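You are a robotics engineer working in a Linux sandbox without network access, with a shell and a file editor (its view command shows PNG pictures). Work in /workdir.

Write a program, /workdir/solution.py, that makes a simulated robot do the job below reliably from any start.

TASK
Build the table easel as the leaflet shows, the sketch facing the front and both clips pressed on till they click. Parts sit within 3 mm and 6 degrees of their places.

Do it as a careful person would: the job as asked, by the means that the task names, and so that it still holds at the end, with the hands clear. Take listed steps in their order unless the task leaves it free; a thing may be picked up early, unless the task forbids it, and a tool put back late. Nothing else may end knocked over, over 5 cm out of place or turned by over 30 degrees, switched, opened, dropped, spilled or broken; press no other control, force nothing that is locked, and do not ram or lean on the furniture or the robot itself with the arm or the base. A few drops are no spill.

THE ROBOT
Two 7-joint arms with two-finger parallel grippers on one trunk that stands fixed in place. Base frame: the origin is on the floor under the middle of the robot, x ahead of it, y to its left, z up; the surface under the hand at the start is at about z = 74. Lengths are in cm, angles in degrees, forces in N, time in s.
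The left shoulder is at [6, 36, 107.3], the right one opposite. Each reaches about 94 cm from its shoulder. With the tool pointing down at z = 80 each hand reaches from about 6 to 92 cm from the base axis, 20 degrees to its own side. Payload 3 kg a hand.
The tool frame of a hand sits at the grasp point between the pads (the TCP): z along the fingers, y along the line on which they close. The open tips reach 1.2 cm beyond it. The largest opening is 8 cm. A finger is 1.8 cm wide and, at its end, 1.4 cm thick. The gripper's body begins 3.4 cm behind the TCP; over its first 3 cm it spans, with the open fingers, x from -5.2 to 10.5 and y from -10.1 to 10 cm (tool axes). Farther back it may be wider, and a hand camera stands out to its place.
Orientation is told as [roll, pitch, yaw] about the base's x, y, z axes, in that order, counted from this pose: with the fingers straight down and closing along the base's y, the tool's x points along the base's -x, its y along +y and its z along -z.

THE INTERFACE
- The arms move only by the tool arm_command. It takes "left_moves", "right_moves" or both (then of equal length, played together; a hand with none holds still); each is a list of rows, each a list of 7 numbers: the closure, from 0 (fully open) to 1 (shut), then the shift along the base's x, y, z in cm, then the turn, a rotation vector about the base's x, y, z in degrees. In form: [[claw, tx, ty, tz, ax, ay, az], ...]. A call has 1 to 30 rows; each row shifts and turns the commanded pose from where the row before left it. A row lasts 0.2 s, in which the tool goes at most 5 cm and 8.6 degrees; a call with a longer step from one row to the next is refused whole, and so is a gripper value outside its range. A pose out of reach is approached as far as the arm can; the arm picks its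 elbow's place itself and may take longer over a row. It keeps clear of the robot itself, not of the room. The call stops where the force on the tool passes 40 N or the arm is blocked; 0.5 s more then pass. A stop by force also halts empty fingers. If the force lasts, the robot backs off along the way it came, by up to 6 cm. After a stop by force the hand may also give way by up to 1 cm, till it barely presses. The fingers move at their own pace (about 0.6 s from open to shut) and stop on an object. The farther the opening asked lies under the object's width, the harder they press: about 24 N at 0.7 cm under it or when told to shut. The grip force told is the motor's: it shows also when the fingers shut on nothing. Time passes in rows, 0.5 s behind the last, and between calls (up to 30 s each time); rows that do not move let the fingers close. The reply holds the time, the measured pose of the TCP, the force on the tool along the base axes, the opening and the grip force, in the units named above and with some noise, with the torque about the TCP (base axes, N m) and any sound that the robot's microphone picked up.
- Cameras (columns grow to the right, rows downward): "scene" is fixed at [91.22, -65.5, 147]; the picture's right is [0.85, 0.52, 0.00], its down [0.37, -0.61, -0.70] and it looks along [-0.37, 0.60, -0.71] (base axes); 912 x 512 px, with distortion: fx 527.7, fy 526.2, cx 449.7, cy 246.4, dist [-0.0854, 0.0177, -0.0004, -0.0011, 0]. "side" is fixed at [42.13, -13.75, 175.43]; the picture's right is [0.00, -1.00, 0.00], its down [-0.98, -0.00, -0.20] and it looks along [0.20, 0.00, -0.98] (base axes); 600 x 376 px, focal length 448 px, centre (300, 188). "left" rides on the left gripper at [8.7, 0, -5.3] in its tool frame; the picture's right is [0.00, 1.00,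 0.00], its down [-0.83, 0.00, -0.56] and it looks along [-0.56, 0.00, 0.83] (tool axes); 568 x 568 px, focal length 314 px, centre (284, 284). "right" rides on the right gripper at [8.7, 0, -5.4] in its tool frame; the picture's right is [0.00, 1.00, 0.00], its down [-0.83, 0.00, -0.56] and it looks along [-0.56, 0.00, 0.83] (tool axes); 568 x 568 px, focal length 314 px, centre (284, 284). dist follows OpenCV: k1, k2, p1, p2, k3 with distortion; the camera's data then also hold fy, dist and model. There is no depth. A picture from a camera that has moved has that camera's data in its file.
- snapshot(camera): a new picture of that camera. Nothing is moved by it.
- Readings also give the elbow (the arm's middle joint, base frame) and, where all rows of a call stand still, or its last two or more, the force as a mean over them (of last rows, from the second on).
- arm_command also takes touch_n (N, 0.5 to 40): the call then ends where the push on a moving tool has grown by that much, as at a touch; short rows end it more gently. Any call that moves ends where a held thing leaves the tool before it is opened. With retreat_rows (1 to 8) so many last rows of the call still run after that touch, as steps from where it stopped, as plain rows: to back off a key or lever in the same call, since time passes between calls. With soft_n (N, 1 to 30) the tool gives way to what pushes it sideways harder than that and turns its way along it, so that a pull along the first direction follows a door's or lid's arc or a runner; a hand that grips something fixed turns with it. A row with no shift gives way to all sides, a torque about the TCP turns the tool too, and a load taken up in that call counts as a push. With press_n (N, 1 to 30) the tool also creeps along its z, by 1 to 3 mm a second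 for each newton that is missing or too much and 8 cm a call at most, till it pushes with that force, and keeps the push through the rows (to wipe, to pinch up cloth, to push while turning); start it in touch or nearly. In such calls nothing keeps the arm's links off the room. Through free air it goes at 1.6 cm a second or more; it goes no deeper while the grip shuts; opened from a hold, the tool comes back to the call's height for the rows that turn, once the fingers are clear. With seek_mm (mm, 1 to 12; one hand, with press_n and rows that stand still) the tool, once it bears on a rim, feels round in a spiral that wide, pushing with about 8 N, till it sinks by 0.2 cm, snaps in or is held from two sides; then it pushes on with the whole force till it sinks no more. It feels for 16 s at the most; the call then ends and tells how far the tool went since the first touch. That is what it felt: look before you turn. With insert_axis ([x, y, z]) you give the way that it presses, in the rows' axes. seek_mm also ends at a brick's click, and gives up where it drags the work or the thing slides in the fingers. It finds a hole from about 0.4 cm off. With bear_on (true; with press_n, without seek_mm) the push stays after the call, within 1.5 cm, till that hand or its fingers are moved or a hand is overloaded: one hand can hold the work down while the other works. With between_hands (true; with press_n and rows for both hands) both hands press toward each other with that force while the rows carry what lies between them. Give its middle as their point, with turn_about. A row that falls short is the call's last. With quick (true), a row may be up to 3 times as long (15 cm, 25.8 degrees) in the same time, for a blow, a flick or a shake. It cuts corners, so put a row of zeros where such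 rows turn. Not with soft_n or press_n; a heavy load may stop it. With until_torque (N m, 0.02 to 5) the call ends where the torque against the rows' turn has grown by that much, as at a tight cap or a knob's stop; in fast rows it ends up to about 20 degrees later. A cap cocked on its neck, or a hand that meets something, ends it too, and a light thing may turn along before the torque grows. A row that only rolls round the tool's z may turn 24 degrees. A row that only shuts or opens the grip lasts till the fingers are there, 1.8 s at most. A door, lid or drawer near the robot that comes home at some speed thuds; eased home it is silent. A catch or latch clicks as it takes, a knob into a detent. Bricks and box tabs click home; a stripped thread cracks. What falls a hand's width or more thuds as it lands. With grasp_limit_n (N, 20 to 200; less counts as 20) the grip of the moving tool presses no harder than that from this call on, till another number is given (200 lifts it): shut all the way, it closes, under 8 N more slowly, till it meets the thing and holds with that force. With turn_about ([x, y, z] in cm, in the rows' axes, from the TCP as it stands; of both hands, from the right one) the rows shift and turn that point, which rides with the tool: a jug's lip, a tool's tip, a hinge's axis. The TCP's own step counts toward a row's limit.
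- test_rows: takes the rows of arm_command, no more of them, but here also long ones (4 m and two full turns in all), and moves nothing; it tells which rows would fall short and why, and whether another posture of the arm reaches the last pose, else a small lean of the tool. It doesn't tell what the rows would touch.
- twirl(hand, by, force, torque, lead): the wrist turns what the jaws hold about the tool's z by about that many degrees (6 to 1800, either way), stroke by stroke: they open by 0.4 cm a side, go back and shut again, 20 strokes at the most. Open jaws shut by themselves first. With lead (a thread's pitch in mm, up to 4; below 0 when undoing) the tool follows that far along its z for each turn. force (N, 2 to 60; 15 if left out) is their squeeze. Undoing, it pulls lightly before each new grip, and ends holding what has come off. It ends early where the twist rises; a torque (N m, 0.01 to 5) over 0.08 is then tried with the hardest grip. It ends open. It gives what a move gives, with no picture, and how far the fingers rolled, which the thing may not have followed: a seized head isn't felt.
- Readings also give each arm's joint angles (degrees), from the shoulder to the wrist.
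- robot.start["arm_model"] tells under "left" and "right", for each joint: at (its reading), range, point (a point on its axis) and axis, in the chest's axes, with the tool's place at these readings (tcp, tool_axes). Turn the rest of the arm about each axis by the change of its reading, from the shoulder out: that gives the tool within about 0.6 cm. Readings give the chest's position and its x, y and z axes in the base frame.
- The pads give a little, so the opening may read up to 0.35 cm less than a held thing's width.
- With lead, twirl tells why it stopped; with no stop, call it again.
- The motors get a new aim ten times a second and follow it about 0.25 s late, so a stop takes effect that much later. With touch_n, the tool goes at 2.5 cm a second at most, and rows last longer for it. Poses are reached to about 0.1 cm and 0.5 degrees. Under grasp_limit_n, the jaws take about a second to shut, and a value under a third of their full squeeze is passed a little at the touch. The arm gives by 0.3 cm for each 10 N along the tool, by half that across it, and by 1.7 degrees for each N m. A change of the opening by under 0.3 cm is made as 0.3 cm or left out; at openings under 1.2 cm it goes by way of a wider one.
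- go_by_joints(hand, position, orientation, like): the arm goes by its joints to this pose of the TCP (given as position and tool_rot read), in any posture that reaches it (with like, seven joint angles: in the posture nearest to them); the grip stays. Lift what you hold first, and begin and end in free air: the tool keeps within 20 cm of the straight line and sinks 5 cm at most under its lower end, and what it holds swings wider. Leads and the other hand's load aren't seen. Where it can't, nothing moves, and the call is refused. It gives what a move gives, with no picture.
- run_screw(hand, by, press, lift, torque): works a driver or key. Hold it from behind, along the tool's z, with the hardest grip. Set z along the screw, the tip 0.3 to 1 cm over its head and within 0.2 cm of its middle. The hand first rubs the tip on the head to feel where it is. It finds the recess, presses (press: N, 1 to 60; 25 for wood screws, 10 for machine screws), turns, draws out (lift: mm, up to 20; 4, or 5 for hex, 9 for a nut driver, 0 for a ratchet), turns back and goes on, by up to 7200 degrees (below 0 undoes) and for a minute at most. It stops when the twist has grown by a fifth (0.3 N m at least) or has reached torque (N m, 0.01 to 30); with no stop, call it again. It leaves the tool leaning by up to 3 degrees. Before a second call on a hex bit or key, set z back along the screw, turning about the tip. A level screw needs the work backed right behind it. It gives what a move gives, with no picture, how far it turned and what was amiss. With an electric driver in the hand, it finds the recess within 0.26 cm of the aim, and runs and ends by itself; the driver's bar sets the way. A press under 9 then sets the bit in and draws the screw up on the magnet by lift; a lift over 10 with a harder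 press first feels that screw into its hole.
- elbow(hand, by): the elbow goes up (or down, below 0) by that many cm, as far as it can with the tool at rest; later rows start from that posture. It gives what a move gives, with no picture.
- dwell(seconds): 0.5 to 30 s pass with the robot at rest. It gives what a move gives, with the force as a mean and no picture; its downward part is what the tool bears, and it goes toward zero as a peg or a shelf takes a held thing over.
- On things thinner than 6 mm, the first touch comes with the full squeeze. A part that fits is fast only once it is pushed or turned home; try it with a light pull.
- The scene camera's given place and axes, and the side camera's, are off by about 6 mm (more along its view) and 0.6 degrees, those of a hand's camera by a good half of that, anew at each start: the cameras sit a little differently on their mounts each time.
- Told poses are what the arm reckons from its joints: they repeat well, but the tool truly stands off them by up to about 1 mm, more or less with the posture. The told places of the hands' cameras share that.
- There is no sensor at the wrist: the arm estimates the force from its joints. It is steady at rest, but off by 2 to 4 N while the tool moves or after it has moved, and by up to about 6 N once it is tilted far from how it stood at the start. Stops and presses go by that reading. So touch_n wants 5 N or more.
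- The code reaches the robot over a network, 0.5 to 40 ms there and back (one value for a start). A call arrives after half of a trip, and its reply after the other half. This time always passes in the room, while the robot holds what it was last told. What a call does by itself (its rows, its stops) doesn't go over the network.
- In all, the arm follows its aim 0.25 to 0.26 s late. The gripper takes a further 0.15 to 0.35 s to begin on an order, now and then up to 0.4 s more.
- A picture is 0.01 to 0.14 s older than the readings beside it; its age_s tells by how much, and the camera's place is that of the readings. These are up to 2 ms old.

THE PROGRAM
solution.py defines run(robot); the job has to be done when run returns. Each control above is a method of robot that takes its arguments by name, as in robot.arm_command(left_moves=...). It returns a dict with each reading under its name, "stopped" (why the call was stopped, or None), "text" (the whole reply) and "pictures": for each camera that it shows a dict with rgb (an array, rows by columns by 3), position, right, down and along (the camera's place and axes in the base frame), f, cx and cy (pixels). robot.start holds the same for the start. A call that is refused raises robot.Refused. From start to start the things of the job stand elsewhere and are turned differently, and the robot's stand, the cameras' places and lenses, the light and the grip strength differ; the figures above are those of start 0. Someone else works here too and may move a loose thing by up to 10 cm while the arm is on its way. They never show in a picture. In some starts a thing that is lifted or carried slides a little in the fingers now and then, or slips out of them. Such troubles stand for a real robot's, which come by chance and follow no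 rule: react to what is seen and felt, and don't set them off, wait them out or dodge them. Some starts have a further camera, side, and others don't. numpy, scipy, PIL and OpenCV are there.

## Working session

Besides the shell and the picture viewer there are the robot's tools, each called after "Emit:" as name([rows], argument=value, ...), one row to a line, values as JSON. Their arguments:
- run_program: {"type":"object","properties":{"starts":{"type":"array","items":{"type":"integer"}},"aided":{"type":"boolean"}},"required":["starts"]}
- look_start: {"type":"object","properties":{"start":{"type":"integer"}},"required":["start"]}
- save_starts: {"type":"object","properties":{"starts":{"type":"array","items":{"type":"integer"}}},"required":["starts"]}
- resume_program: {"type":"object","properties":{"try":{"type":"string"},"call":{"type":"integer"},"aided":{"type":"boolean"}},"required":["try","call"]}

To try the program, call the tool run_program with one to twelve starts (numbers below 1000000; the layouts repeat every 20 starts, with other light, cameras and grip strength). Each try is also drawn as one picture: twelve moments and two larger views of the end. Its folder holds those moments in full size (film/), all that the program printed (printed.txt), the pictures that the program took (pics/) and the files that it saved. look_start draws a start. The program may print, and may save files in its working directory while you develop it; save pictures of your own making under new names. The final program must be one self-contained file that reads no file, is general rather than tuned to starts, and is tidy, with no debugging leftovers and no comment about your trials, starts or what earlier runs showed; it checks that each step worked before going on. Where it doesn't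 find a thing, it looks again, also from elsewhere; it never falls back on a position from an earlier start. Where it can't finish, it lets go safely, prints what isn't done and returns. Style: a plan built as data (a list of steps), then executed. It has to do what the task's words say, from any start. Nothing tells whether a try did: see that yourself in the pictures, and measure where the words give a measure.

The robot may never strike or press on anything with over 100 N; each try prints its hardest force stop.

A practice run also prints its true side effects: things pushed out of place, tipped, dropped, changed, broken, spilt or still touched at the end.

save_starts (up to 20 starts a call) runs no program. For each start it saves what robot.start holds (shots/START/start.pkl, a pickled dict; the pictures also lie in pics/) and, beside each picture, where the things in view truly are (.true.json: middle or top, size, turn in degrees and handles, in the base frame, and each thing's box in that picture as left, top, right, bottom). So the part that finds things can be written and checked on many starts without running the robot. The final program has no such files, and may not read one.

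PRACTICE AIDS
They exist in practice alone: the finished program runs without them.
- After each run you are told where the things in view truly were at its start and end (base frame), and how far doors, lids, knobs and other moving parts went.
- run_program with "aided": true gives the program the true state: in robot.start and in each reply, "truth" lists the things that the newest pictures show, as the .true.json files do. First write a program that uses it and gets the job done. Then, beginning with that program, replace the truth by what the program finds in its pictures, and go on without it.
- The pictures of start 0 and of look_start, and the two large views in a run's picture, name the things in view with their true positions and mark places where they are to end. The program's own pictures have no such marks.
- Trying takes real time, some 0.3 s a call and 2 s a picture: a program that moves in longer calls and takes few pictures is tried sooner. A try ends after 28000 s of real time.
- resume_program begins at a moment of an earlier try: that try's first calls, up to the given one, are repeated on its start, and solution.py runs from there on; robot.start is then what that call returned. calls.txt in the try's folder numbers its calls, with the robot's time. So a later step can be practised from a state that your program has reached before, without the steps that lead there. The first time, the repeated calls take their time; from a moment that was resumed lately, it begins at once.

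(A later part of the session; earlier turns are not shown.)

```bash
cd /workdir; cat src/e_find.py src/f_arm.py src/g_room.py
```

```text
# ---------------------------------------------------------------------------- finding things

CELL = 0.4
FACES_UP = [np.eye(3), turn(X, 90), turn(X, -90), turn(X, 180), turn(Y, 90), turn(Y, -90)]


def table_shade(views):
    """The table's shade in one camera: that of the greenest part of what lies before the robot."""
    cells = np.array(list(itertools.product(range(40, 90), range(-35, 35), [TABLE])))
    shades = []
    for view in views:
        points = apply(inverse(view.camera()), cells)
        shades.append(sample(view.shades, view.project(points[Fit([], {}, []).visible(view, points)])[None])[0])
    shades = np.vstack(shades)
    shade = np.median(shades[shades[:, 0] < np.percentile(shades[:, 0], 30)], axis=0)
    return np.median(shades[np.abs(shades - shade)[:, :2].max(1) < 0.07], axis=0)


def resting(kind):
    """The different ways in which a part can lie on a level top, each with its middle over the origin."""
    ways = []
    for axes in FACES_UP:
        size = np.abs(axes) @ (kind.solid.high - kind.solid.low)
        same = any(np.allclose(axes[2] @ twin[:3, :3], way[2, :3]) for way in ways for twin in kind.twins)
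        if size[2] < 4 * size[:2].min() and not same:
            ways.append(pose(Z * size[2] / 2 - axes @ kind.solid.middle, axes))
    return ways


def apart(kind, a, b):
    """How far a part's corners lie apart in two poses; a turn that leaves it looking the same doesn't count."""
    corners = block(*zip(kind.solid.low, kind.solid.high))
    return min(np.linalg.norm(apply(a @ twin, corners) - apply(b, corners), axis=1).max() for twin in kind.twins)


def nearest_twin(kind, a, b):
    """Of the turns that leave a part looking the same, the one that takes pose a nearest to b."""
    return min(kind.twins, key=lambda twin: difference(a @ twin, b)[1])


def crowded(thing, scene, share):
    """Whether more than this share of a thing would lie in the bulk of another one."""
    for other in scene:
        points = apply(inverse(other.pose) @ thing.pose, thing.kind.skin[::7])
        if other.hand is None and (other.kind.solid.distance(points) < 0.05).mean() > share:
            return True
    return False


class Chart:
    """What several pictures show on level planes over the table, as far as no known thing hides it."""

    def __init__(self, views, scene, x=(18, 116), y=(-70, 62)):
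        self.views, self.scene = views, scene
        self.cells = np.stack(np.meshgrid(np.arange(*x, CELL), np.arange(*y, CELL), [0.0], indexing="ij"), -1)[:, :, 0]
        self.depths = []
        for view in views:
            pixels = np.stack(np.meshgrid(*(np.arange(0.0, n, 4) for n in view.rgb.shape[1::-1])), -1)
            depth = first_hit(Fit([], {}, scene).hiders(view), view.rays(pixels).reshape(-1, 3))
            depth = np.minimum(depth, 500).reshape(pixels.shape[:2]).astype(np.float32)
            self.depths.append(cv2.erode(depth, np.ones((3, 3))))

    def agreed(self, colour, height):
        """How well the pictures agree that each cell at this height is of this material.

        Bare table speaks more against it than another colour does, which may be something in front.
        """
        logs, count = -0.5, 0.25
        for view, depth in zip(self.views, self.depths):
            points = apply(inverse(view.camera()), self.cells + Z * height)
            pixels = view.project(points)
            seen = view.contains(pixels) & (points[..., 2] > 2) & (points[..., 2] < sample(depth, pixels / 4) + 1)
            likeness = np.maximum(view.likeness(colour), 0.3 - 0.22 * view.likeness("table"))
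            logs, count = logs + seen * sample(np.log(likeness), pixels), count + seen
        return np.exp(logs / count)

    def guesses(self, kind, ways, floors, count):
        """The poses at which the part's footprint best matches its colour."""
        found = []
        for way, floor in itertools.product(ways, floors):
            middle = apply(way, kind.solid.middle)
            layer = self.agreed(kind.colour, floor + middle[2]).astype(np.float32)
            half = int((kind.solid.radius + 2) / CELL)
            for yaw in range(0, 360, 4):
                placed = pose(axes=turn(Z, yaw)) @ way
                scores = cv2.filter2D(layer, -1, footprint(kind, placed, half), borderType=cv2.BORDER_REPLICATE)
                peaks = np.argwhere((scores == cv2.dilate(scores, np.ones((7, 7)))) & (scores > 0.12))
                for i, j in sorted(peaks, key=lambda at: -scores[tuple(at)])[:4]:
                    found.append((scores[i, j], shifted(placed, self.cells[i, j] + Z * floor)))
        best = []
        for _, frame in sorted(found, key=lambda entry: -entry[0]):
            if (all(apart(kind, frame, other) > 0.25 * kind.solid.radius for other in best)
                    and not crowded(Thing(kind, frame), self.scene, 0.3)):
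                best.append(frame)
            if len(best) == count:
                break
        return best

    def backdrop(self):
        """Points that fill the leaflets leaning at the back, the wall's distance, and the bare table's cells."""
        patches, _ = ndimage.label(ndimage.binary_erosion(self.agreed("table", TABLE) > 0.62))
        central = patches[:, np.abs(self.cells[0, :, 1]) < 25]
        bare = np.isin(patches, np.flatnonzero(np.bincount(central.ravel()) * CELL ** 2 > 20)) & (patches > 0)
        pale = cv2.blur(np.float32(self.agreed("paper", TABLE) > 0.4), (5, 11)) > 0.5
        xs, ys = self.cells[:, 0, 0], self.cells[0, :, 1]
        rows = np.flatnonzero(bare.sum(0) * CELL > 5)
        fronts = np.full(len(ys), np.inf)
        for row in rows:
            ground = np.flatnonzero(bare[:, row])
            behind = np.flatnonzero(pale[:, row] & (xs > xs[ground[5]] + 25))
            fronts[row] = xs[behind[0] if len(behind) else ground[-1]]
        wall = np.percentile(fronts[rows], 92)
        fronts = ndimage.minimum_filter(ndimage.grey_opening(ndimage.median_filter(fronts, 31), 31), 9) - 0.6
        for x, y, _ in (point for thing in self.scene for point in apply(thing.pose, thing.kind.outline[::5])):
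            fronts[np.abs(ys - y) < 2] = np.maximum(fronts[np.abs(ys - y) < 2], x + 0.5)
        points = [(x, y, TABLE + z) for y, front in zip(ys[::4], fronts[::4]) if front < wall - 5
                  for z in np.arange(0, 29, 1.6) for x in np.arange(front + z / 1.65, min(front + 22, wall), 2.5)]
        return np.reshape(points, (-1, 3)), wall, self.cells[bare][:, :2]


def footprint(kind, frame, half):
    """Weights for matching: positive under the part, negative in a ring around it."""
    under = np.zeros((2 * half + 1,) * 2, np.uint8)
    for corners in apply(frame, kind.solid.blocks):
        hull = cv2.convexHull(np.rint(16 * (corners[:, 1::-1] / CELL + half)).astype(np.int32))
        cv2.fillConvexPoly(under, hull, 1, shift=4)
    away = cv2.distanceTransform(1 - under, cv2.DIST_L2, 3) * CELL
    ring = (away > 0.5) & (away < 1.8)
    return np.float32(under / under.sum() - ring / ring.sum())


def mount_error(hand, cm, degrees):
    return Unknown(pose(hand.mount[:3, 3]), cm, degrees)


def pixels_for(cm, thing, views):
    """How many pixels this length takes up at the thing, in the nearest picture."""
    return int(np.clip(max(cm * v.f / np.linalg.norm(v.camera()[:3, 3] - thing.middle()) for v in views), 8, 30))


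def recognise(kind, guesses, views, scene, load=(), hands=(), askew=False):
    """Fits a part with its load at each guessed pose; gives the best quality and its fit.

    The cameras of the given hands are adjusted too. A part that may be askew is free to tip and rise.
    """
    best = 0.0, None
    for frame in guesses:
        thing = Thing(kind, frame)
        if askew:
            for cm, degrees in ((1.0, 10), (0.6, 6)):
                Fit(views, {thing: loose(thing, cm, degrees)}, scene).search(30).refine().commit()
        unknowns = {thing: (loose if askew else at_rest)(thing, 0.7, min(15, 30 / kind.solid.radius))}
        unknowns.update({hand: mount_error(hand, 0.35, 0.3) for hand in hands})
        riders = {Thing(rider, frame @ seat): thing for rider, seat in load}
        fit = Fit(views, unknowns, scene, riders).search(pixels_for(2.2, thing, views)).refine()
        best = max(best, (fit.quality(thing), fit), key=lambda entry: entry[0])
    return best


# ---------------------------------------------------------------------------- arms

WIDEST = 8.0
EASY_POSTURE = np.array([10.0, 10.0, 0.0, 115.0, 0.0, 55.0, -45.0])


class Trouble(Exception):
    """A step did not go as planned."""


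def reading_pose(reading, name):
    axes = Rotation.from_euler("xyz", reading[name + "_tool_rot"], degrees=True).as_matrix()
    return pose(reading[name + "_position"], axes @ TOOL_DOWN)


def between(a, b, part):
    """The pose that lies this part of the way from a to b."""
    spin = Rotation.from_matrix(b[:3, :3] @ a[:3, :3].T).as_rotvec()
    return pose(a[:3, 3] + part * (b[:3, 3] - a[:3, 3]), Rotation.from_rotvec(part * spin).as_matrix() @ a[:3, :3])


def divided(path, cm, degrees):
    """The path after its first pose, in steps no longer than these."""
    steps = []
    for a, b in zip(path, path[1:]):
        far, angle = difference(a, b)
        count = int(max(far / cm, angle / degrees)) + 1
        steps += [between(a, b, (i + 1) / count) for i in range(count)]
    return steps


class Chain:
    """The joints of one arm. Works on many postures at once."""

    def __init__(self, model, chest):
        self.at = np.array(model["at"])
        self.low, self.high = np.array(model["range"]).T
        self.points = apply(chest, model["point"])
        self.axes = unit(np.array(model["axis"]) @ chest[:3, :3].T)
        self.tool = chest @ pose(model["tcp"], Rotation.from_matrix(np.transpose(model["tool_axes"])).as_matrix())

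    def forward(self, postures):
        """Tool poses, and a point and the axis of every joint."""
        angles = np.radians(postures - self.at)
        frame = np.tile(np.eye(4), (len(angles), 1, 1))
        points, axes = [], []
        for angle, point, axis in zip(angles.T, self.points, self.axes):
            points.append(frame[:, :3, :3] @ point + frame[:, :3, 3])
            axes.append(frame[:, :3, :3] @ axis)
            joint = np.tile(np.eye(4), (len(angles), 1, 1))
            joint[:, :3, :3] = Rotation.from_rotvec(angle[:, None] * axis).as_matrix()
            joint[:, :3, 3] = point - joint[:, :3, :3] @ point
            frame = frame @ joint
        return frame @ self.tool, np.stack(points, 1), np.stack(axes, 1)

    def solve(self, targets, seeds=None, margin=7.0):
        """Postures with the elbow up for these tool poses, and which of them are reached."""
        targets = np.asarray(targets)
        low, high = self.low + margin, self.high - margin
        low[3] = 38.0
        postures = self.guess(targets) if seeds is None else np.array(seeds, float)
        for step in range(40):
            postures = np.clip(postures, low, high)
            tools, points, axes = self.forward(postures)
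            spin = Rotation.from_matrix(targets[:, :3, :3] @ tools[:, :3, :3].transpose(0, 2, 1)).as_rotvec()
            miss = np.c_[targets[:, :3, 3] - tools[:, :3, 3], 25 * spin]
            size = np.linalg.norm(miss, axis=1)
            if size.max() < 0.02 and step > 3:
                break
            slopes = np.concatenate([np.cross(axes, tools[:, None, :3, 3] - points), 25 * axes], axis=2)
            drift = np.radians(EASY_POSTURE - postures) * (0, 0, 0.2, 0, 0, 0, 0) * (step < 25)
            wanted = miss * np.minimum(1, 15 / (size + 1e-9))[:, None] - np.einsum("nj,njk->nk", drift, slopes)
            normal = slopes.transpose(0, 2, 1) @ slopes + 3 * np.eye(6)
            postures = postures + np.degrees(drift + (slopes @ np.linalg.solve(normal, wanted[:, :, None]))[:, :, 0])
        return postures, size < 0.15

    def guess(self, targets):
        """The easy posture, swung toward each target and with the hand rolled to suit it."""
        postures = np.tile(EASY_POSTURE, (len(targets), 1))
        way = targets[:, :3, 3] - 20 * targets[:, :3, 2] - self.points[0]
        postures[:, 0] = np.degrees(np.arctan2(way[:, 1], way[:, 0])) * np.sign(self.axes[0, 2])
        tools, _, axes = self.forward(postures)
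        spin = Rotation.from_matrix(targets[:, :3, :3] @ tools[:, :3, :3].transpose(0, 2, 1)).as_quat()
        roll = 2 * np.degrees(np.arctan2((spin[:, :3] * axes[:, 6]).sum(1), spin[:, 3]))
        postures[:, 6] += (roll + 180) % 360 - 180
        return postures


class Hand:
    """One arm with its gripper and camera."""

    def __init__(self, robot, name, readings):
        self.robot, self.name, self.readings = robot, name, readings
        chest = pose(readings["chest position"], np.transpose(readings["chest axes"]))
        self.chain = Chain(readings["arm_model"][name], chest)
        self.outward = np.sign(self.chain.points[0, 1])
        picture = robot.snapshot(camera=name)["pictures"][name]
        self.told_mount = inverse(self.tool) @ camera_pose(picture)
        self.mount = self.told_mount.copy()
        self.closure = max(0.0, 1 - self.gap / WIDEST)
        self.aim = self.tool
        self.partner = self.table_shade = None
        self.clicked = False

    @property
    def tool(self):
        return reading_pose(self.readings, self.name)

    @property
    def gap(self):
        return self.readings[self.name + "_finger_gap"]

    @property
    def posture(self):
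        return np.array(self.readings[self.name + "_joint angles"])

    @property
    def force(self):
        return np.array(self.readings[self.name + "_wrist_force"])

    def call(self, control, **arguments):
        try:
            reply = getattr(self.robot, control)(**arguments)
        except self.robot.Refused as refusal:
            raise Trouble(f"the robot refused a call: {refusal}") from refusal
        self.readings.update(reply)
        self.clicked |= any(sound in str(reply.get("heard")) for sound in ("snap", "click"))
        if "heard" in reply:  # dev
            note("heard", reply["heard"])
        return reply

    def rows(self, path):
        rows = []
        for a, b in zip([self.aim] + path, path):
            spin = Rotation.from_matrix(b[:3, :3] @ a[:3, :3].T).as_rotvec(degrees=True)
            rows.append([float(v) for v in (self.closure, *(b[:3, 3] - a[:3, 3]), *spin)])
        return rows

    def can_follow(self, path):
        """Asks the robot whether its joints and its other arm allow this path."""
        rows = self.rows(path[::-(len(path) // 30 + 1)][::-1])
        return "fall short" not in self.call("test_rows", **{self.name + "_moves": rows})["text"]

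    def move(self, *waypoints, pace=4.5, settle=0, **options):
        """Goes through these tool poses; tells whether a touch, if one was to be felt for, ended the move."""
        rows = self.rows(divided([self.aim, *waypoints], pace, 8.0) + [waypoints[-1]] * settle)
        for first in range(0, len(rows), 30):
            reply = self.call("arm_command", **{self.name + "_moves": rows[first:first + 30]}, **options)
            if reply["stopped"]:
                break
        far, angle = difference(waypoints[-1], self.tool)
        self.aim = between(waypoints[-1], self.tool, 1 if reply["stopped"] or far > 0.4 or angle > 1.5 else 0.25)
        if reply["stopped"] and ("touch_n" not in options or "left the tool" in reply["stopped"]):
            raise Trouble(reply["stopped"])
        return bool(reply["stopped"])

    def creep(self, goal, touch_n=7):
        """A short, slow move that also makes up for what the arm has fallen short so far."""
        self.aim = between(self.aim, self.tool, 0.3)
        return self.move(goal, pace=0.15, settle=1, touch_n=touch_n)

    def stay(self, rows=1, **options):
        reply = self.call("arm_command", **{self.name + "_moves": [[float(self.closure)] + [0.0] * 6] * rows}, **options)
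        if options or reply["stopped"]:
            self.aim = self.tool
        return reply

    def open_to(self, gap):
        self.closure = float(np.clip(1 - gap / WIDEST, 0, 1))
        return self.stay()

    def look(self):
        return View(self.robot.snapshot(camera=self.name)["pictures"][self.name], self)

    def tool_for_camera(self, position, pitch, yaw):
        """The tool pose with the camera at this place; at pitch 34 it looks straight down."""
        axes = turn(Z, yaw) @ turn(Y, pitch) @ TOOL_DOWN
        return pose(np.asarray(position, float) - axes @ self.mount[:3, 3], axes)


# ---------------------------------------------------------------------------- keeping clear

GRIPPER_POINTS = GRIPPER.outline(1.0)
BALL = 6.5
ROOMY = 1.5


def arm_balls(chain, posture):
    """The middles of balls that cover the wrist and the forearm."""
    (tool,), (points,), (axes,) = chain.forward(posture[None])
    wrist, forearm = points[4], unit(points[3] - points[4])
    spots = [wrist + along * forearm + across * axes[5] for along in (0, 9) for across in (-5, 0, 5)]
    return np.array(spots + [wrist + 18 * forearm, wrist + 27 * forearm, points[3], apply(tool, -20 * Z)])


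def arm_points(chain, posture, tool, gap):
    """Points over a whole arm, for the other one to keep clear of."""
    ball = BALL * unit(Solid([block((-1, 1), (-1, 1), (-1, 1))]).skin(0.5)[0])
    return np.vstack([apply(tool, GRIPPER_POINTS), apply(tool, fingers(round(gap, 1)).corners),
                      *(middle + ball for middle in arm_balls(chain, posture))])


class Room:
    """What a hand and its load must keep clear of: the table, the wall and a cloud of points."""

    def __init__(self, points, wall, grace=0.0):
        self.points, self.wall, self.grace = points, wall, grace

    def plus(self, *clouds):
        return Room(np.vstack([self.points, *clouds]), self.wall, self.grace)

    def eased(self):
        """The same room with narrower margins, so that a plan under way is not given up for a hair's breadth."""
        return Room(self.points, self.wall, 0.12)

    def clearance(self, solid, frame, enough=3.0):
        """The distance of a solid at this pose from everything, as far as it is less than enough."""
        corners = apply(frame, solid.corners)
        near = self.points
        for axis, low, high in zip((2, 1, 0), corners.min(0)[::-1] - enough, corners.max(0)[::-1] + enough):
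            near = near[(near[:, axis] > low) & (near[:, axis] < high)]
        return min(corners[:, 2].min() - TABLE, self.wall - 1.5 - corners[:, 0].max(),
                   solid.distance(apply(inverse(frame), near)).min(initial=enough))

    def arm_clearance(self, chain, posture):
        balls = arm_balls(chain, posture)
        near = self.points[self.points[:, 2] > balls[:, 2].min() - BALL - 3]
        nearest = cdist(balls, near).min() if len(near) else np.inf
        return min(nearest, balls[:, 2].min() - TABLE, self.wall - balls[:, 0].max()) - BALL

    def spare(self, tool, gap, load=None):
        """The clearances of the gripper's body, the fingers and the load: a solid and its pose in the tool."""
        return np.array([self.clearance(GRIPPER, tool), self.clearance(fingers(round(gap, 1)), tool),
                         self.clearance(load[0], tool @ load[1]) if load else 3])

    def way_out(self, tool, legs, gap, load=None):
        """Follows legs, each a direction and a length, and goes on along the last until there is room.

        Gives the cost of the way's narrowness and the poses at its bends and its end.
        """
        tightest, path = self.spare(tool, gap, load), []
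        least = np.array([0.3, 0.12, min(-0.2, tightest[2] - 0.1)]) - self.grace
        for direction, length in legs:
            last = len(path) == len(legs) - 1
            for far in np.arange(0, 24 + 25 * self.grace if last else length, 1.5):
                spare = self.spare(shifted(tool, far * direction), gap, load)
                tightest = np.minimum(tightest, spare)
                if (tightest < least).any():
                    return np.inf, None
                if last and far >= length and spare.min() >= ROOMY:
                    cost = np.maximum((ROOMY, 0.45, -1) - tightest, 0) ** 2 @ (0.6, 6, 0)
                    return cost, path + [shifted(tool, far * direction)]
            tool = shifted(tool, length * direction)
            path.append(tool)
        return np.inf, None

    def routes(self, hand, goal, gap, load=None):
        """Tool poses along ways to a goal that keep clear: low and direct ones first, then some that dodge."""
        chain, start = hand.chain, hand.tool
        (last,), (reached,) = chain.solve([goal], margin=2.0)
        at_ends = [self.spare(end, gap, load) - 0.4 for end in (start, goal)]
        arm_needs = min(0, self.arm_clearance(chain, hand.posture) - 0.4)
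        dodges = (0 * Y, 16 * hand.outward * Y, -10 * start[:3, 2], 10 * hand.outward * Y - 10 * X)
        for margin, dodge in itertools.product((2.5, 1.0), dodges) if reached else ():
            for height in (0, *np.arange(min(start[2, 3], goal[2, 3]) + 4, 130, 4)):
                raised = [shifted(end, Z * max(height - end[2, 3], 0)) for end in (shifted(start, dodge), goal)]
                corners = [hand.posture, *chain.solve(raised, [hand.posture, last], margin=2.0)[0], last]
                postures = np.vstack([np.linspace(a, b, int(np.abs(b - a).max() / 2) + 2)[1:]
                                      for a, b in zip(corners, corners[1:])])
                tools = chain.forward(postures)[0]
                needed = np.minimum(margin, np.minimum(*(
                    spare + 0.1 * np.linalg.norm(tools[:, :3, 3] - end[:3, 3], axis=1)[:, None]
                    for spare, end in zip(at_ends, (start, goal)))))
                if all((self.spare(tool, gap, load) >= least).all() and self.arm_clearance(chain, posture) > arm_needs
                       for tool, posture, least in zip(tools, postures, needed)):
                    yield thinned([start, *tools[:-1], goal])
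                    break


def thinned(path):
    """As few of a path's poses as leave each step within one row."""
    kept = [path[0]]
    for here, after in zip(path[1:], path[2:]):
        far, angle = difference(kept[-1], after)
        if far > 4.2 or angle > 7.8:
            kept.append(here)
    return kept[1:] + [path[-1]]
```

```bash
cd /workdir; cat src/h_grips.py
```

```text
# ---------------------------------------------------------------------------- choosing a grip

# tool, closing: the tool's pose in the part's frame once it is held, and while the fingers close on it;
# slack: how much wider than the part they open for it; rock: by how many degrees it can rock between the pads.
Grip = namedtuple("Grip", "tool closing width cost slack rock", defaults=[1.6, 0.4])

# Where each part can be pinched: the point between the pads, the line on which they close, the width, a cost.
PINCHES = {
    SIDE: [((0, 0.7, 12.3), X, 0.9, 0)] + [((0, y, z), X, 0.9, 4) for y, z in ((-4.6, 2), (4.8, 2), (0, 1.2), (2.4, 9))],
    RAIL: [((x, 0, z), Y, 0.9, 0.3 * abs(x) + cost) for x in (0, -0.6, 0.6, -3, 3, -7.5, 7.5)
           for z, cost in ((1.8, 0), (2.6, 0.4), (1.0, 2))],
    LEDGE: [((x, 0, z), Y, 2.9, 0.1 * abs(x) + cost) for x in (0, -4, 4, -8.3, 8.3, -8.8, 8.8)
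            for z, cost in ((1.5, 0), (1.8, 0.3), (0.6, 2))],
    BOARD: [((x, 0, z), Y, 0.6, 0.2 * abs(x) + z - 13.3) for x in (0, -2.5, 2.5, -8.3, 8.3) for z in (13.3, 14.1)]
    + [((x, 0, z), Y, 0.6, 4) for x, z in ((-8.3, 8), (8.3, 8), (-8.3, 1.4), (0, 1.4), (8.3, 1.4))],
    CLIP: [((x, 0, 2.0), Y, 1.3, 3 * abs(x)) for x in (0, -0.4, 0.4)] + [((0, 0, 0.9), Y, 1.3, 4)],
    CUP: [(x * np.cross(across, Z) + z * Z, across, 3.6, 0.3 * abs(x) + cost) for across in (X, Y)
          for x in (0, -1.1, 1.1) for z, cost in ((4.6, 0), (5.3, 0.3), (6.0, 0.8), (0.8, 3))]
    + [(y * across + 5.2 * Z, across, 0.25, 2) for across in (X, Y) for y in (-1.675, 1.675)],
}
# A light bar that stands close to something may be taken askew: it tips into line with the pads.
SKEWS = {RAIL: (0, -15, 15), LEDGE: (0, -12, 12)}
# The same for parts that lie flat, which only the fingertips get round. A side's upright is a wedge.
WEDGE = turn(X, -7.7) @ Y
TIP_PINCHES = {
    SIDE: [((0, -3.9, 1.8), Z, 3.6, 1), ((0, 5.2, 2.3), Z, 4.6, 2)]
    + [((0, 0.13 + 0.1375 * z, z), WEDGE, 7.1 - 0.273 * z, 2) for z in (6.3, 8.5, 11)],
    RAIL: [((x, 0, 1.4), Z, 2.8, 1 + 0.1 * abs(x)) for x in (0, -2, 2, -4.3, 4.3, -7.4, 7.4, -7.9, 7.9)],
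    LEDGE: [((x, 0, 1.15), Z, 2.3, 1 + 0.1 * abs(x)) for x in (0, -4, 4, -8.5, 8.5)],
    CLIP: [((0, 0, 1.9), X, 3.0, 1)],
}


def tool_axes(across, along):
    """The two ways to hold the tool along one line and close it along another: with the camera to either side."""
    return [np.c_[np.cross(way, along), way, along] for way in (across, -across)]


@functools.cache
def grips(kind):
    """All grips on a part: each pinch from every direction."""
    found = []
    for (point, across, width, cost), skew in itertools.product(PINCHES[kind], SKEWS.get(kind, (0,))):
        for along in (turn(across, degrees) @ -Z for degrees in np.arange(0, 360, 7.5)):
            if not skew or along[2] < -0.8:
                found += [Grip(pose(point, axes), pose(point, turn(X, skew) @ axes), width, cost + abs(skew) / 5)
                          for axes in tool_axes(across, along)]
    thin = X if kind is SIDE else Y
    for (point, across, width, cost), down in itertools.product(TIP_PINCHES.get(kind, ()), (thin, -thin)):
        for degrees, slack in itertools.product(np.arange(-45, 46, 7.5), (1.6, 0.7)):
            along = turn(across, degrees) @ down
            tips = point + (kind.solid.high @ thin - 0.2) * down
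            tcp = tips - (1.2 + 0.9 * abs(np.tan(np.radians(degrees)))) * along
            found += [Grip(pose(tcp, axes), pose(tcp, axes), width, cost + (degrees / 35) ** 2 + 1.6 - slack, slack,
                           5.0 if across is WEDGE else 0.4) for axes in tool_axes(across, along)]
    return found


def lean(tool):
    return np.degrees(np.arccos(np.clip(-tool[..., 2, 2], -1, 1)))


def strain(hand, tools, most_lean=62):
    """Postures for these tool poses and what each costs; out of reach costs without end."""
    tools = np.asarray(tools)
    postures, costs = np.zeros((len(tools), 7)), np.full(len(tools), np.inf)
    upright = lean(tools) < most_lean
    if upright.any():
        found, reached = hand.chain.solve(tools[upright])
        room = np.minimum(found - hand.chain.low, hand.chain.high - found).min(1)
        cost = (lean(tools[upright]) / 35) ** 2 + (np.maximum(25 - room, 0) / 12) ** 2
        cost += (np.maximum(60 - found[:, 3], 0) / 15) ** 2 + (np.maximum(np.abs(found[:, 4]) - 40, 0) / 50) ** 2
        cost += np.maximum(-hand.outward * tools[upright, 1, 3], 0) / 25
        postures[upright], costs[upright] = found, np.where(reached, cost, np.inf)
    return postures, costs


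def cheapest(options, extra_cost, count=1, limit=14.0):
    """The best of some (cost, option) pairs, with a further cost that is worked out only where it can matter."""
    best = []
    for cost, option in sorted(options, key=lambda entry: entry[0]):
        if cost >= limit:
            break
        cost += extra_cost(option)
        if cost < limit:
            best = sorted(best + [(cost, option)], key=lambda entry: entry[0])[:count]
            limit = best[-1][0] if len(best) == count else limit
    return best


def failures(setbacks, hand, grip):
    """How many of these failed moves were made by this hand with a grip like this one."""
    return sum(move.hand is hand and np.less(difference(move.grip.tool, grip.tool), (3, 25)).all() for move in setbacks)


class Site:
    """A pose from which a part is taken or to which it is put, with the ways to it for a hand.

    The part comes out of it along `out`, and is free once it has gone as far as `depth`.
    """

    def __init__(self, kind, frame, room, out=Z, depth=1.5, taking=False, firm=True, setbacks=()):
        self.kind, self.frame, self.room, self.out, self.depth, self.taking = kind, frame, room, out, depth, taking
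        self.grips = [grip for grip in grips(kind) if (grip.rock < 1) == firm]
        self.setbacks, self.known = setbacks, {}

    def tool(self, grip):
        return self.frame @ (grip.closing if self.taking else grip.tool)

    def gap(self, grip):
        return grip.width + (grip.slack if self.taking else 1.0)

    def strains(self, hand, some):
        return strain(hand, np.reshape([self.tool(grip) for grip in some], (-1, 4, 4)))[1]

    def within_reach(self, hand):
        """The grips that this hand can have here, as far as its joints go, and their costs."""
        costs = self.strains(hand, self.grips)
        costs += [grip.cost + 3 * max(failures(self.setbacks, hand, grip) - 1, 0) for grip in self.grips]
        return [grip for grip, cost in zip(self.grips, costs) if cost < np.inf], costs[costs < np.inf]

    def remembered(self, topic, grip, work_out):
        key = topic, grip.slack, self.tool(grip).tobytes()
            self.known[key] = work_out(self.tool(grip))

    def empty_way(self, grip):
        """The cost and the poses of the open hand's way out, which is also its way in."""
        def work_out(tool):
            part = apply(self.frame, self.kind.outline)
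            if not self.taking:
                part = part[GRIPPER.distance(apply(inverse(tool), part)) > ROOMY]
            return self.room.plus(part).way_out(tool, [(-tool[:3, 2], 6)], self.gap(grip))
        return self.remembered("empty", grip, work_out)

    def loaded_way(self, grip):
        """The same for the hand with the part in it."""
        load, free = (self.kind.solid, inverse(grip.tool)), (self.out, self.depth + 0.4)
        return self.remembered("loaded", grip, lambda tool: min(
            (self.room.way_out(tool, [free, (way, 1.5)], grip.width, load) for way in (self.out, -tool[:3, 2])),
            key=lambda found: found[0]))

    def cost(self, hand, grip, loaded=True):
        """What the narrowness here costs with this grip; without end if the hand or its arm has no room."""
        cost, path = self.empty_way(grip)
        if path and loaded:
            more, lifting = self.loaded_way(grip)
            cost, path = cost + more, lifting and path + lifting

        def arm_follows(tool):
            postures, reached = hand.chain.solve([tool, *path], margin=6 - 25 * self.room.grace)
            clearance = min(self.room.arm_clearance(hand.chain, posture) for posture in postures)
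            return reached.all() and np.ptp(postures, axis=0).max() < 90 and clearance > 1.5 - 8 * self.room.grace
        return cost if path and self.remembered(hand.name, grip, arm_follows) else np.inf


class InHand:
    """Takes the place of the site that a part comes from, when a hand holds it already."""

    def __init__(self, thing, room):
        self.kind, self.room, self.hand = thing.kind, room, thing.hand
        self.grips = [thing.grip._replace(tool=inverse(thing.frame))]
        far, angle = difference(thing.grip.tool, self.grips[0].tool)
        self.grips += [thing.grip] * int(far < 0.4 and angle < 5)

    def within_reach(self, hand):
        some = self.grips if hand is self.hand else []
        return some, 3.0 * np.arange(len(some))

    def cost(self, hand, grip):
        return 0.0


# ---------------------------------------------------------------------------- planning a move

# A hand with this grip brings the part to a site. There the other hand may take it over, with the onward grip.
Move = namedtuple("Move", "action hand grip site onward", defaults=[None])

# Balls that cover a gripper, as middle and radius, and places at which the two hands can meet.
GRIPPER_BALLS = np.array([(0, y, -7, 4.0) for y in (-7.5, -4, 0, 4, 7.5)] + [(0, y, -1.5, 1.8) for y in (-2, 2)]
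                         + [(0, 0, z, 6.5) for z in (-15, -22)] + [(9.2, 0, -6.4, 3.0), (-3.5, 0, -6.4, 2.8)])
HANDS_APART = 2.0
MEETING_PLACES = list(itertools.product((46, 58), (-10, 0, 10), (94, 101, 108)))


def shortlist(hands, site, count):
    """The cheapest hands and grips for one site alone."""
    options = [(cost, (hand, grip)) for hand in hands for grip, cost in zip(*site.within_reach(hand))]
    return cheapest(options, lambda option: site.cost(*option), count)


def direct(hands, source, targets, action="put in"):
    """The cheapest move that brings a part straight to one of the targets."""
    options = []
    for hand in hands:
        some, costs = source.within_reach(hand)
        options += [(cost, Move(action, hand, grip, target)) for target in targets
                    for grip, cost in zip(some, costs + target.strains(hand, some)) if grip.rock < 1]

    def narrowness(move):
        if move.site.empty_way(move.grip)[0] == np.inf:
            return np.inf
        return source.cost(move.hand, move.grip) + move.site.cost(move.hand, move.grip)
    return cheapest(options, narrowness)


def by_way_of(hands, source, targets, spots):
    """The cheapest move to a spot on the table from which another grip leads to one of the targets."""
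    firsts = shortlist(hands, source, 25)
    seconds = [entry for target in targets for entry in shortlist(hands, target, 5)]
    if not (firsts and seconds and spots):
        return []
    ups = [Site(spot.kind, spot.frame, spot.room, depth=spot.depth, taking=True) for spot in spots]
    putting, taking = (np.array([cost + strain(hand, [site.tool(grip) for site in sites])[1]
                                 for cost, (hand, grip) in holds]) for holds, sites in ((firsts, spots), (seconds, ups)))
    least = putting.min(0) + taking.min(0)
    moves = {}

    def narrowness(i):
        down = cheapest(zip(putting[:, i], (hold for _, hold in firsts)), lambda hold: spots[i].cost(*hold))
        up = down and cheapest(zip(taking[:, i], (hold for _, hold in seconds)), lambda hold: ups[i].cost(*hold))
        moves[i] = down and Move("set down", *down[0][1], spots[i])
        return down[0][0] + up[0][0] - least[i] if up else np.inf
    return [(cost, moves[i]) for cost, i in cheapest(zip(least, range(len(spots))), narrowness, limit=24)]


def crowding(ours, theirs):
    """What it costs to have two grippers on a part at once, for every pair of these grips."""
    radii, costs = GRIPPER_BALLS[:, 3], []
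    balls = np.vstack([apply(grip.tool, GRIPPER_BALLS[:, :3]) for grip in theirs])
    ways = np.array([grip.tool[:3, 2] for grip in theirs])
    for grip in ours:
        gaps = (cdist(balls, apply(grip.tool, GRIPPER_BALLS[:, :3])) - radii).min(1).reshape(len(theirs), -1)
        gaps, angles = (gaps - radii).min(1), np.degrees(np.arccos(np.clip(ways @ grip.tool[:3, 2], -1, 1)))
        costs.append(np.where(gaps > HANDS_APART, np.maximum(6 - gaps, 0) ** 2 / 4, np.inf)
                     + np.maximum(angles - 100, 0) / 20)
    return np.array(costs)


def from_hand_to_hand(hands, source, targets, and_back=False):
    """The cheapest move to the other hand, which takes the part with a grip that leads to one of the targets.

    With `and_back` it takes it with one from which the first hand can get such a grip.
    """
    options = []
    for giver, taker in (hands, hands[::-1]):
        firsts = shortlist([giver], source, 60)
        lasts = [entry for target in targets if firsts for entry in shortlist([giver if and_back else taker], target, 60)]
        if lasts:
            (here, givings), (there, takings) = (
                (np.array([cost for cost, _ in some]), [grip for _, (_, grip) in some]) for some in (firsts, lasts))
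            if and_back:
                middles = [grip for grip in grips(source.kind) if grip.slack > 1 > grip.rock]
                there = (crowding(takings, middles) + there[:, None]).min(0) + [grip.cost / 4 for grip in middles]
                takings = middles
            costs = here[:, None] + there + crowding(givings, takings)
            options += [(costs[i, j], (giver, givings[i], taker, takings[j])) for i, j in np.argwhere(costs < 25)]
    found, tried = [], []
    for cost, (giver, giving, taker, taking) in sorted(options, key=lambda entry: entry[0])[:2000]:
        relation = inverse(giving.tool) @ taking.tool
        if len(found) < 4 and len(tried) < 25 and not any(
                hand is giver and difference(relation, other)[1] < 12 for hand, other in tried):
            tried.append((giver, relation))
            found += [(cost + more, Move("hand over", giver, giving, site, taking))
                      for more, site in meeting(source, giver, giving, taker, taking)]
    return sorted(found, key=lambda entry: entry[0])[:1]


def meeting(source, giver, giving, taker, taking):
    """The best site in the air for a handover: both tools lean alike, each to the side of its own arm."""
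    across = unit(apply(giving.tool, -20 * Z) - apply(taking.tool, -20 * Z)) * giver.outward
    ahead = unit(np.cross(across, 0.01 * taking.tool[:3, 0] - giving.tool[:3, 2] - taking.tool[:3, 2]))
    centred = pose(axes=[ahead, across, np.cross(ahead, across)]) @ pose(-(giving.tool + taking.tool)[:3, 3] / 2)
    frames = [pose(place, turn(Z, yaw) @ turn(Y, pitch)) @ centred
              for place in MEETING_PLACES for yaw in range(-50, 51, 25) for pitch in range(0, 360, 30)]
    (givers, here), (takers, there) = (strain(hand, np.array(frames) @ grip.tool, most_lean=95)
                                       for hand, grip in ((giver, giving), (taker, taking)))

    def narrowness(i):
        if cdist(arm_balls(giver.chain, givers[i]), arm_balls(taker.chain, takers[i])).min() < 2 * BALL + 4:
            return np.inf
        cost = Site(source.kind, frames[i], source.room, depth=0).cost(giver, giving)
        for hand, grip, other, theirs, posture in ((taker, taking, giver, giving, givers[i]),
                                                   (giver, giving, taker, taking, takers[i])):
            if cost < np.inf:
                room = source.room.plus(arm_points(other.chain, posture, frames[i] @ theirs.tool, theirs.width + 1.0))
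                cost += Site(source.kind, frames[i], room, taking=hand is taker).cost(hand, grip, loaded=False)
        return cost
    costs = here + there + [(frame[2, 3] - TABLE) / 20 for frame in frames]
    likely = sorted(zip(costs, range(len(frames))))[:40]
    return [(cost, Site(source.kind, frames[i], source.room, depth=0))
            for cost, i in cheapest(likely, narrowness, limit=30)]


def dragged(hands, source, bare):
    """The cheapest move that slides a lying part over the table to where the fingers can get round it."""
    kind, start, room = source.kind, source.frame, source.room
    corners, middle = apply(start, kind.solid.corners), apply(start, kind.skin.mean(0))
    top = corners[:, 2].max()
    if top > TABLE + 3.5:
        return []
    low = room.points[(room.points[:, 2] < top + 0.5) & (np.linalg.norm(room.points - middle, axis=1) < 25)]
    free = cKDTree(np.vstack([bare, apply(start, kind.skin)[:, :2]]))
    presses = [Grip(tool, tool, 0.0, 0.0, 1.2) for tool in (
        inverse(start) @ pose((*middle[:2], top + 1.7), turn(Z, yaw) @ TOOL_DOWN) for yaw in range(0, 360, 15))]

    def elbow_room(frame):
        return kind.solid.distance(apply(inverse(frame), low)).min(initial=3)
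    options = []
    for heading, far, spin in itertools.product(range(0, 360, 15), (2.5, 4.5, 7, 10), (0, -25, 25)):
        end = pose(middle + far * turn(Z, heading) @ X, turn(Z, spin)) @ pose(-middle) @ start
        if (free.query(apply(end, kind.solid.corners)[:, :2])[0].max() < 0.9
                and all(elbow_room(frame) > min(elbow_room(start), 0.4) - 0.1 for frame in divided([start, end], 1, 6))):
            options.append((far / 5 + abs(spin) / 20 + 3 - elbow_room(end), Site(kind, end, room, taking=True)))
    found = []
    for cost, site in sorted(options, key=lambda entry: entry[0])[:16]:
        costs = [(more, (hand, grip)) for hand in hands for grip, more in zip(presses, source.strains(hand, presses))]
        found += [(cost + pressing + pinching, Move("drag", *press, site))
                  for pressing, press in cheapest(costs, lambda press: source.cost(*press, loaded=False)
                                                  + site.cost(*press, loaded=False))
                  for pinching, _ in shortlist(hands, site, 1)]
    return sorted(found, key=lambda entry: entry[0])[:1]


def lookouts(hand, room, hiders, points, blind):
    """The best tool poses from which a free hand sees these points, looking across the direction `blind`."""
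    angles = list(itertools.product(range(0, 360, 15), (110, 125, 140), range(0, 360, 45)))
    cameras = [(far, pose(points.mean(0) - far * axes[:, 2], axes @ turn(X, aside)))
               for axes in Rotation.from_euler("ZXZ", angles, degrees=True).as_matrix()
               for far in (22, 27, 33, 40) for aside in (8, -20)]
    tools = np.array([camera for _, camera in cameras]) @ inverse(hand.mount)
    sights = unit(points.mean(0) - np.array([camera[:3, 3] for _, camera in cameras]))
    postures, costs = strain(hand, tools)
    costs = 0.3 * costs + [(far / 20) ** 2 for far, _ in cameras] + 6 * (sights @ blind) ** 2 + 2 * sights[:, 2] ** 2

    def hindrance(i):
        if room.spare(tools[i], WIDEST).min() < 3 or room.arm_clearance(hand.chain, postures[i]) < 3.5:
            return np.inf
        seen_from = inverse(cameras[i][1])
        solids = [(solid, seen_from @ frame) for solid, frame in hiders + [(fingers(WIDEST), tools[i])]]
        return 7 * (first_hit(solids, apply(seen_from, points)) < 0.99).mean()
    return [tools[i] for _, i in cheapest(zip(costs, range(len(tools))), hindrance, count=3)]
```

```bash
cd /workdir; cat src/i_bench.py
```

```text
# ---------------------------------------------------------------------------- the bench

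KIT = {BASE: 1, RACK: 1, HOLDER: 1, SIDE: 2, BOARD: 1, CLIP: 2, LEDGE: 1, RAIL: 2, CUP: 1}
# Camera places for the left hand, with pitch and yaw; the right hand's are their mirror images.
LOOKOUTS = [((40, 26, 119), 24, 0), ((60, 24, 119), 24, 0), ((56, 32, 115), 12, -85), ((54, 14, 115), 15, 65)]
MORE_LOOKOUTS = [((34, 18, 116), 34, -35), ((70, 17, 118), 8, 0), ((48, 42, 117), 22, -45)]
CONFIRMED, CERTAIN = 0.5, 0.62
ABOUT_TURN = pose(axes=turn(Z, 180))


class Bench:
    """The table, what is known of the things on it, and the two hands that look at them."""

    def __init__(self, robot):
        readings = dict(robot.start)
        self.hands = [Hand(robot, name, readings) for name in ("left", "right")]
        self.hands[0].partner, self.hands[1].partner = reversed(self.hands)
        self.things, self.seated, self.pressed_on = [], {}, set()
        self.backdrop, self.wall, self.bare = np.zeros((0, 3)), np.inf, np.zeros((0, 2))

    def all_of(self, kind):
        return [thing for thing in self.things if thing.kind is kind]

    @property
    def base(self):
        if not self.all_of(BASE):
            raise Trouble("the base is not to be seen")
        return self.all_of(BASE)[0]

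    def held(self, hand):
        return next((thing for thing in self.things if thing.hand is hand), None)

    # ---- moving about

    def room(self, *without):
        clouds = [apply(t.pose, t.kind.outline) for t in self.things if t not in without]
        return Room(np.vstack([self.backdrop, *clouds]), self.wall)

    def with_arm(self, room, hand):
        return room.plus(arm_points(hand.chain, hand.posture, hand.tool, hand.gap))

    def travel(self, hand, goal):
        thing = self.held(hand)
        room = self.with_arm(self.room(thing), hand.partner)
        gap = hand.gap if thing else max(hand.gap, WIDEST * (1 - hand.closure))
        route = next(filter(hand.can_follow, room.routes(hand, goal, gap, thing and (thing.kind.solid, thing.frame))), None)
        if route is None:
            raise Trouble(f"there is no clear way for the {hand.name} hand")
        hand.move(*route, settle=1)
        if difference(hand.tool, goal)[0] > 1:
            raise Trouble(f"the {hand.name} hand fell short")

    def park(self, hand, insist=True):
        """Takes a hand out to its side, and the other one first if that is in its way."""
        goal = pose((36, 56 * hand.outward, 113), TOOL_DOWN)
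        try:
            if difference(hand.tool, goal)[0] > 3:
                self.travel(hand, goal)
        except Trouble:
            if not insist:
                raise
            self.park(hand.partner, insist=False)
            self.travel(hand, goal)

    # ---- looking

    def survey(self):
        """Looks the table over from above, adjusts the cameras and finds everything."""
        for hand in self.hands:
            hand.move(shifted(hand.tool, Z * (113 - hand.tool[2, 3])))
        views = self.look_round(LOOKOUTS)
        for hand in self.hands:
            hand.table_shade = table_shade([view for view in views if view.hand is hand])
        hints = self.take_stock(views, self.hands)
        self.backdrop, self.wall, self.bare = Chart(views, self.things).backdrop()
        self.search(views, hints, self.hands)
        unknowns = {thing: at_rest(thing, 0.15, 1) for thing in self.things}
        unknowns.update({hand: mount_error(hand, 0.2, 0.2) for hand in self.hands})
        unknowns.update({view: Unknown(np.eye(4), 0.04, 0.05) for view in views})
        Fit(views, unknowns, self.things).refine(((6, 2.5), (4, 1.5), (4, 1.2))).commit()
        self.sort_out()

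    def review(self, place=None, doubted=None):
        """Looks the table over again, closely at one place, and brings what is known of it up to date."""
        views = self.look_at(place) if place is not None else []
        for hand in self.hands:
            self.park(hand)
        views += self.look_round(LOOKOUTS)
        if doubted in self.things:
            self.reconsider(doubted, views)
        self.take_stock(views)
        if self.all_of(BASE) and not self.measure_easel(views, roughly=True):
            self.forget(self.base, *self.seated.values())
        for thing in sorted(self.things, key=lambda thing: list(KIT).index(thing.kind)):
            if thing.hand is None:
                share, count = Fit(views, {thing: at_rest(thing, 0.05, 0.5)}, self.things).refine().support()[thing]
                if share < 0.6 and count > 20:
                    note("doubt", thing.kind.name, share, count)
                    self.reconsider(thing, views)
        self.search(views, self.take_stock(views))
        self.sort_out()
        for step in PLAN:  # dev
            if step.name in self.seated:  # dev
                thing, seat = self.seated[step.name], self.base.pose @ step.seat  # dev
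                note("  seated", step.name, to_twist(inverse(seat) @ thing.pose @ nearest_twin(step.kind, thing.pose, seat)) * (1, 1, 1, 57.3, 57.3, 57.3))
        if not any(map(self.held, self.hands)):
            self.bare = Chart(views, self.things).backdrop()[2]

    def reconsider(self, thing, views):
        """Keeps a thing's pose, unless another one explains the pictures clearly better or none does."""
        present = Fit(views, {thing: at_rest(thing, 0.05, 0.5)}, self.things).refine().quality(thing)
        self.things.remove(thing)
        quality, fit = self.find(thing.kind, views, [thing.pose])
        note("reconsider", thing.kind.name, present, quality)
        if quality > max(present + 0.12, CONFIRMED):
            thing.frame = fit.commit().things[0].frame
            note("moved", thing.middle(), thing.pose[2, :3])
        elif present < 0.3:
            return self.forget(thing)
        self.things.append(thing)

    def forget(self, *things):
        self.things = [thing for thing in self.things if thing not in things]
        self.seated = {name: thing for name, thing in self.seated.items() if thing not in things}

    def sort_out(self):
        """Works out which parts are in their seats. Of a clip, only its click tells."""
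        self.seated = {}
        for step in PLAN if self.all_of(BASE) else ():
            for thing in self.all_of(step.kind):
                there = apart(step.kind, thing.pose, self.seat(step)) < 1.5
                if there and thing.hand is None and (step.name in self.pressed_on if step.press else self.sits(thing, step)):
                    self.seated[step.name] = thing

    def undone(self):
        return [step for step in PLAN if step.name not in {*self.seated, *self.pressed_on}]

    def sits(self, thing, step):
        """Whether a part is right down in its seat. It may lean there, as the rails will set a side upright."""
        seat = self.seat(step)
        miss = inverse(seat) @ thing.pose @ nearest_twin(step.kind, thing.pose, seat)
        feet = apply(miss, np.outer(step.notches, X)) - np.outer(step.notches, X)
        return (np.abs(feet + 0.15 * Z) < (0.3, 0.5, 0.35)).all() and difference(miss, np.eye(4))[1] < 5.5

    def look_round(self, lookouts):
        views, free = [], [hand for hand in self.hands if not self.held(hand)]
        for (x, y, z), pitch, yaw in lookouts:
            for hand in free:
                hand.move(hand.tool_for_camera((x, y * hand.outward, z), pitch, yaw * hand.outward))
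            views += [hand.look() for hand in free]
        return views

    def look_at(self, place):
        """Close pictures of one place, from as many sides as a free hand can get to."""
        views = []
        for hand in sorted(self.hands, key=lambda hand: -hand.outward * place[1]):
            if not self.held(hand) and len(views) < 2:
                self.park(hand.partner)
                for pitch, yaw in ((30, 0), (5, -70), (0, 0), (5, 70)):
                    along = (turn(Z, yaw) @ turn(Y, pitch) @ TOOL_DOWN @ hand.mount[:3, :3])[:, 2]
                    camera = (*place[:2], TABLE + 2) - 36 * along
                    with contextlib.suppress(Trouble):
                        self.travel(hand, hand.tool_for_camera(camera, pitch, yaw))
                        views.append(hand.look())
                self.park(hand)
        return views

    def missing(self):
        return [kind for kind, count in KIT.items() for _ in range(count - len(self.all_of(kind)))]

    def search(self, views, hints, hands=()):
        """Takes more pictures while something is missing: from elsewhere, and of what looked most like it."""
        for close in (True, False, True):
            if self.missing() and (hints or not close):
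                for hand in self.hands:
                    self.park(hand)
                views += sum(map(self.look_at, hints[:2]), []) if close else self.look_round(MORE_LOOKOUTS)
                hints = self.take_stock(views, hands)

    def take_stock(self, views, hands=()):
        """Looks in these pictures for all that is missing; gives the places where something is in doubt."""
        hints = []
        for kind in self.missing():
            quality, fit = self.find(kind, views, hands=hands if kind is BASE else ())
            if quality > CONFIRMED:
                self.things.append(fit.commit().things[0])
                note("found", kind.name, quality, self.things[-1].middle(), self.things[-1].pose[2, :3])
            elif fit:
                hints.append(fit.things[0].middle())
        return hints

    def find(self, kind, views, former=(), hands=()):
        """The quality and the fit of the best pose for one more thing of this kind."""
        load = [(rider, seat) for rider, seat in STORED.get(kind, ()) if rider is not RAIL and not self.seated]
        best = 0.0, None
        for guesses, askew in self.guesses(kind, views, former):
            best = max(best, recognise(kind, guesses, views, self.things, load, hands, askew), key=lambda found: found[0])
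            note("seeking", kind.name, len(guesses), askew, best[0])
            if best[0] > CERTAIN or (best[0] > CONFIRMED and kind not in PINCHES):
                break
        return best

    def guesses(self, kind, views, former):
        """Lists of poses to try, the likeliest first: the part's usual places, the table, and on top of things."""
        seats = [stand.pose @ seat for stand in self.things for stored, seat in STORED.get(stand.kind, ())
                 if stored is kind]
        seats += [seat @ ABOUT_TURN for seat in seats if len(kind.twins) == 1]
        seats += [self.base.pose @ step.seat for step in PLAN if step.kind is kind and self.all_of(BASE)]
        seats = [seat for seat in seats if not crowded(Thing(kind, seat), self.all_of(kind), 0.3)]
        yield [*former, *seats], False
        chart, ways = Chart(views, self.things), resting(kind)
        lying = chart.guesses(kind, ways[1:], [TABLE], 6) if kind in PINCHES else []
        yield chart.guesses(kind, ways[:1], [TABLE], 8) + lying, False
        if kind in PINCHES:
            yield [*former, *chart.guesses(kind, ways, [TABLE + 1.1, TABLE + 2.0], 8)], True

    def relocate(self, thing, view, freedom=at_rest, wary=False):
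        """Corrects a part's pose from a close picture; tells whether it is still there."""
        fit = Fit([view], {thing: freedom(thing, 0.5, 3)}, self.things)
        share, count = fit.search(pixels_for(1.5, thing, [view])).refine().support(wary)[thing]
        note("relocate", thing.kind.name, fit.colouring(thing), share, count, getattr(fit, "detail", {}).get(thing), fit.twists()[:3], np.degrees(fit.twists()[3:]))
        there = share * count / (count + 4) > (0.55 if wary else 0.42) and fit.colouring(thing) > 0.3
        if there:
            fit.commit()
        return there

    def refit(self, thing, views, slight, *large):
        """Adjusts a part's pose slightly, or by much if that explains the pictures clearly better.

        Gives the share of its edges that the pictures then confirm.
        """
        best = Fit(views, {thing: slight}, self.things).refine()
        share, count = best.support()[thing]
        for unknown in large:
            fit = Fit(views, {thing: unknown}, self.things).search(36).refine()
            if fit.support()[thing][0] > share + 0.04 + 2 / (count + 1):
                note("refit", thing.kind.name, share, fit.support()[thing], fit.twists()[:3], np.degrees(fit.twists()[3:]))
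                best, (share, count) = fit, fit.support()[thing]
            if share > 0.78:
                break
        best.commit()
        return share

    def measure_easel(self, views, held=None, roughly=False):
        """Corrects the poses of the base, the parts on it and a part in a hand; tells whether the easel is there.

        All pictures but the first may be a little out, as the two arms don't reckon quite alike.
        """
        base, riders = self.base, dict.fromkeys(self.seated.values(), self.base)
        if roughly:
            Fit(views, {base: at_rest(base, 0.5, 1.6)}, self.things, riders).search(20).commit()
        unknowns = {self.seated[step.name]: in_seat(self.seated[step.name], base.pose @ step.seat)
                    for step in PLAN if step.name in self.seated}
        unknowns.update({view: Unknown(view.hand.mount, 0.08, 0.12) for view in views[1:]})
        unknowns.update({base: at_rest(base, 0.12, 0.4)} | ({held: in_fingers(held, 0.1, 1)} if held else {}))
        fit = Fit(views, unknowns, self.things, riders).refine(((9, 3.5), (5, 2), (4, 1.2)))
        support = fit.support(wary=False)
        note("measure", *(f"{t.kind.name[:2]} {support[t][0]:.2f}/{support[t][1]}" for t in support),
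             *(unknowns[v].twist[:3] for v in views[1:2]))
        shares, counts = np.transpose([support[thing] for thing in support if thing is not held])
        fit.commit()
        return shares @ counts > CONFIRMED * counts.sum()

    def bearings(self, step):
        """The points at which a part touches others in its seat: as planned, and as those parts truly stand."""
        points, planned, actual = apply(self.base.pose @ step.seat, step.kind.outline), [], []
        earlier = itertools.takewhile(lambda other: other is not step, PLAN)
        bearers = [(self.base.pose @ done.seat, self.seated[done.name]) for done in earlier if done.name in self.seated]
        for place, bearer in [(self.base.pose, self.base), *bearers]:
            planned.append(points[bearer.kind.solid.distance(apply(inverse(place), points)) < 0.3])
            actual.append(apply(bearer.pose @ nearest_twin(bearer.kind, bearer.pose, place) @ inverse(place), planned[-1]))
        return np.vstack(planned), np.vstack(actual)

    def seat(self, step):
        """Where a part has to go: its place in the plan, moved as the parts that bear it are."""
        planned, actual = self.bearings(step)
        if not len(planned):
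            return self.base.pose @ step.seat
        spin = Rotation.align_vectors(actual - actual.mean(0), planned - planned.mean(0))[0].as_matrix()
        return pose(actual.mean(0), spin) @ pose(-planned.mean(0)) @ self.base.pose @ step.seat

    def spots(self, thing):
        """Sites on the bare table at which a part could be set down upright."""
        room, bare = self.room(thing), cKDTree(self.bare)
        tall = cKDTree(room.points[room.points[:, 2] > TABLE + 3, :2])
        middles = sorted(self.bare[::23], key=lambda at: 0.15 * np.linalg.norm(at - (55, 0)) - min(tall.query(at)[0], 18))
        chosen, spots = [], []
        for middle in middles:
            if len(spots) < 200 and all(np.linalg.norm(middle - other) > 6 for other in chosen):
                frames = [pose((*middle, TABLE), turn(Z, yaw))
                          for yaw in range(0, 360 // len(thing.kind.twins), 22)]
                rim = block(*zip(thing.kind.solid.low - 1.5, thing.kind.solid.high + 1.5))
                frames = [frame for frame in frames
                          if bare.query(apply(frame, np.vstack([rim, thing.kind.skin[::9]]))[:, :2])[0].max() < CELL
                          and room.clearance(thing.kind.solid, shifted(frame, Z)) > 0.99]
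                chosen += [middle] * bool(frames)
                spots += frames
        return [Site(thing.kind, spot, room, depth=0.5) for spot in spots]
```

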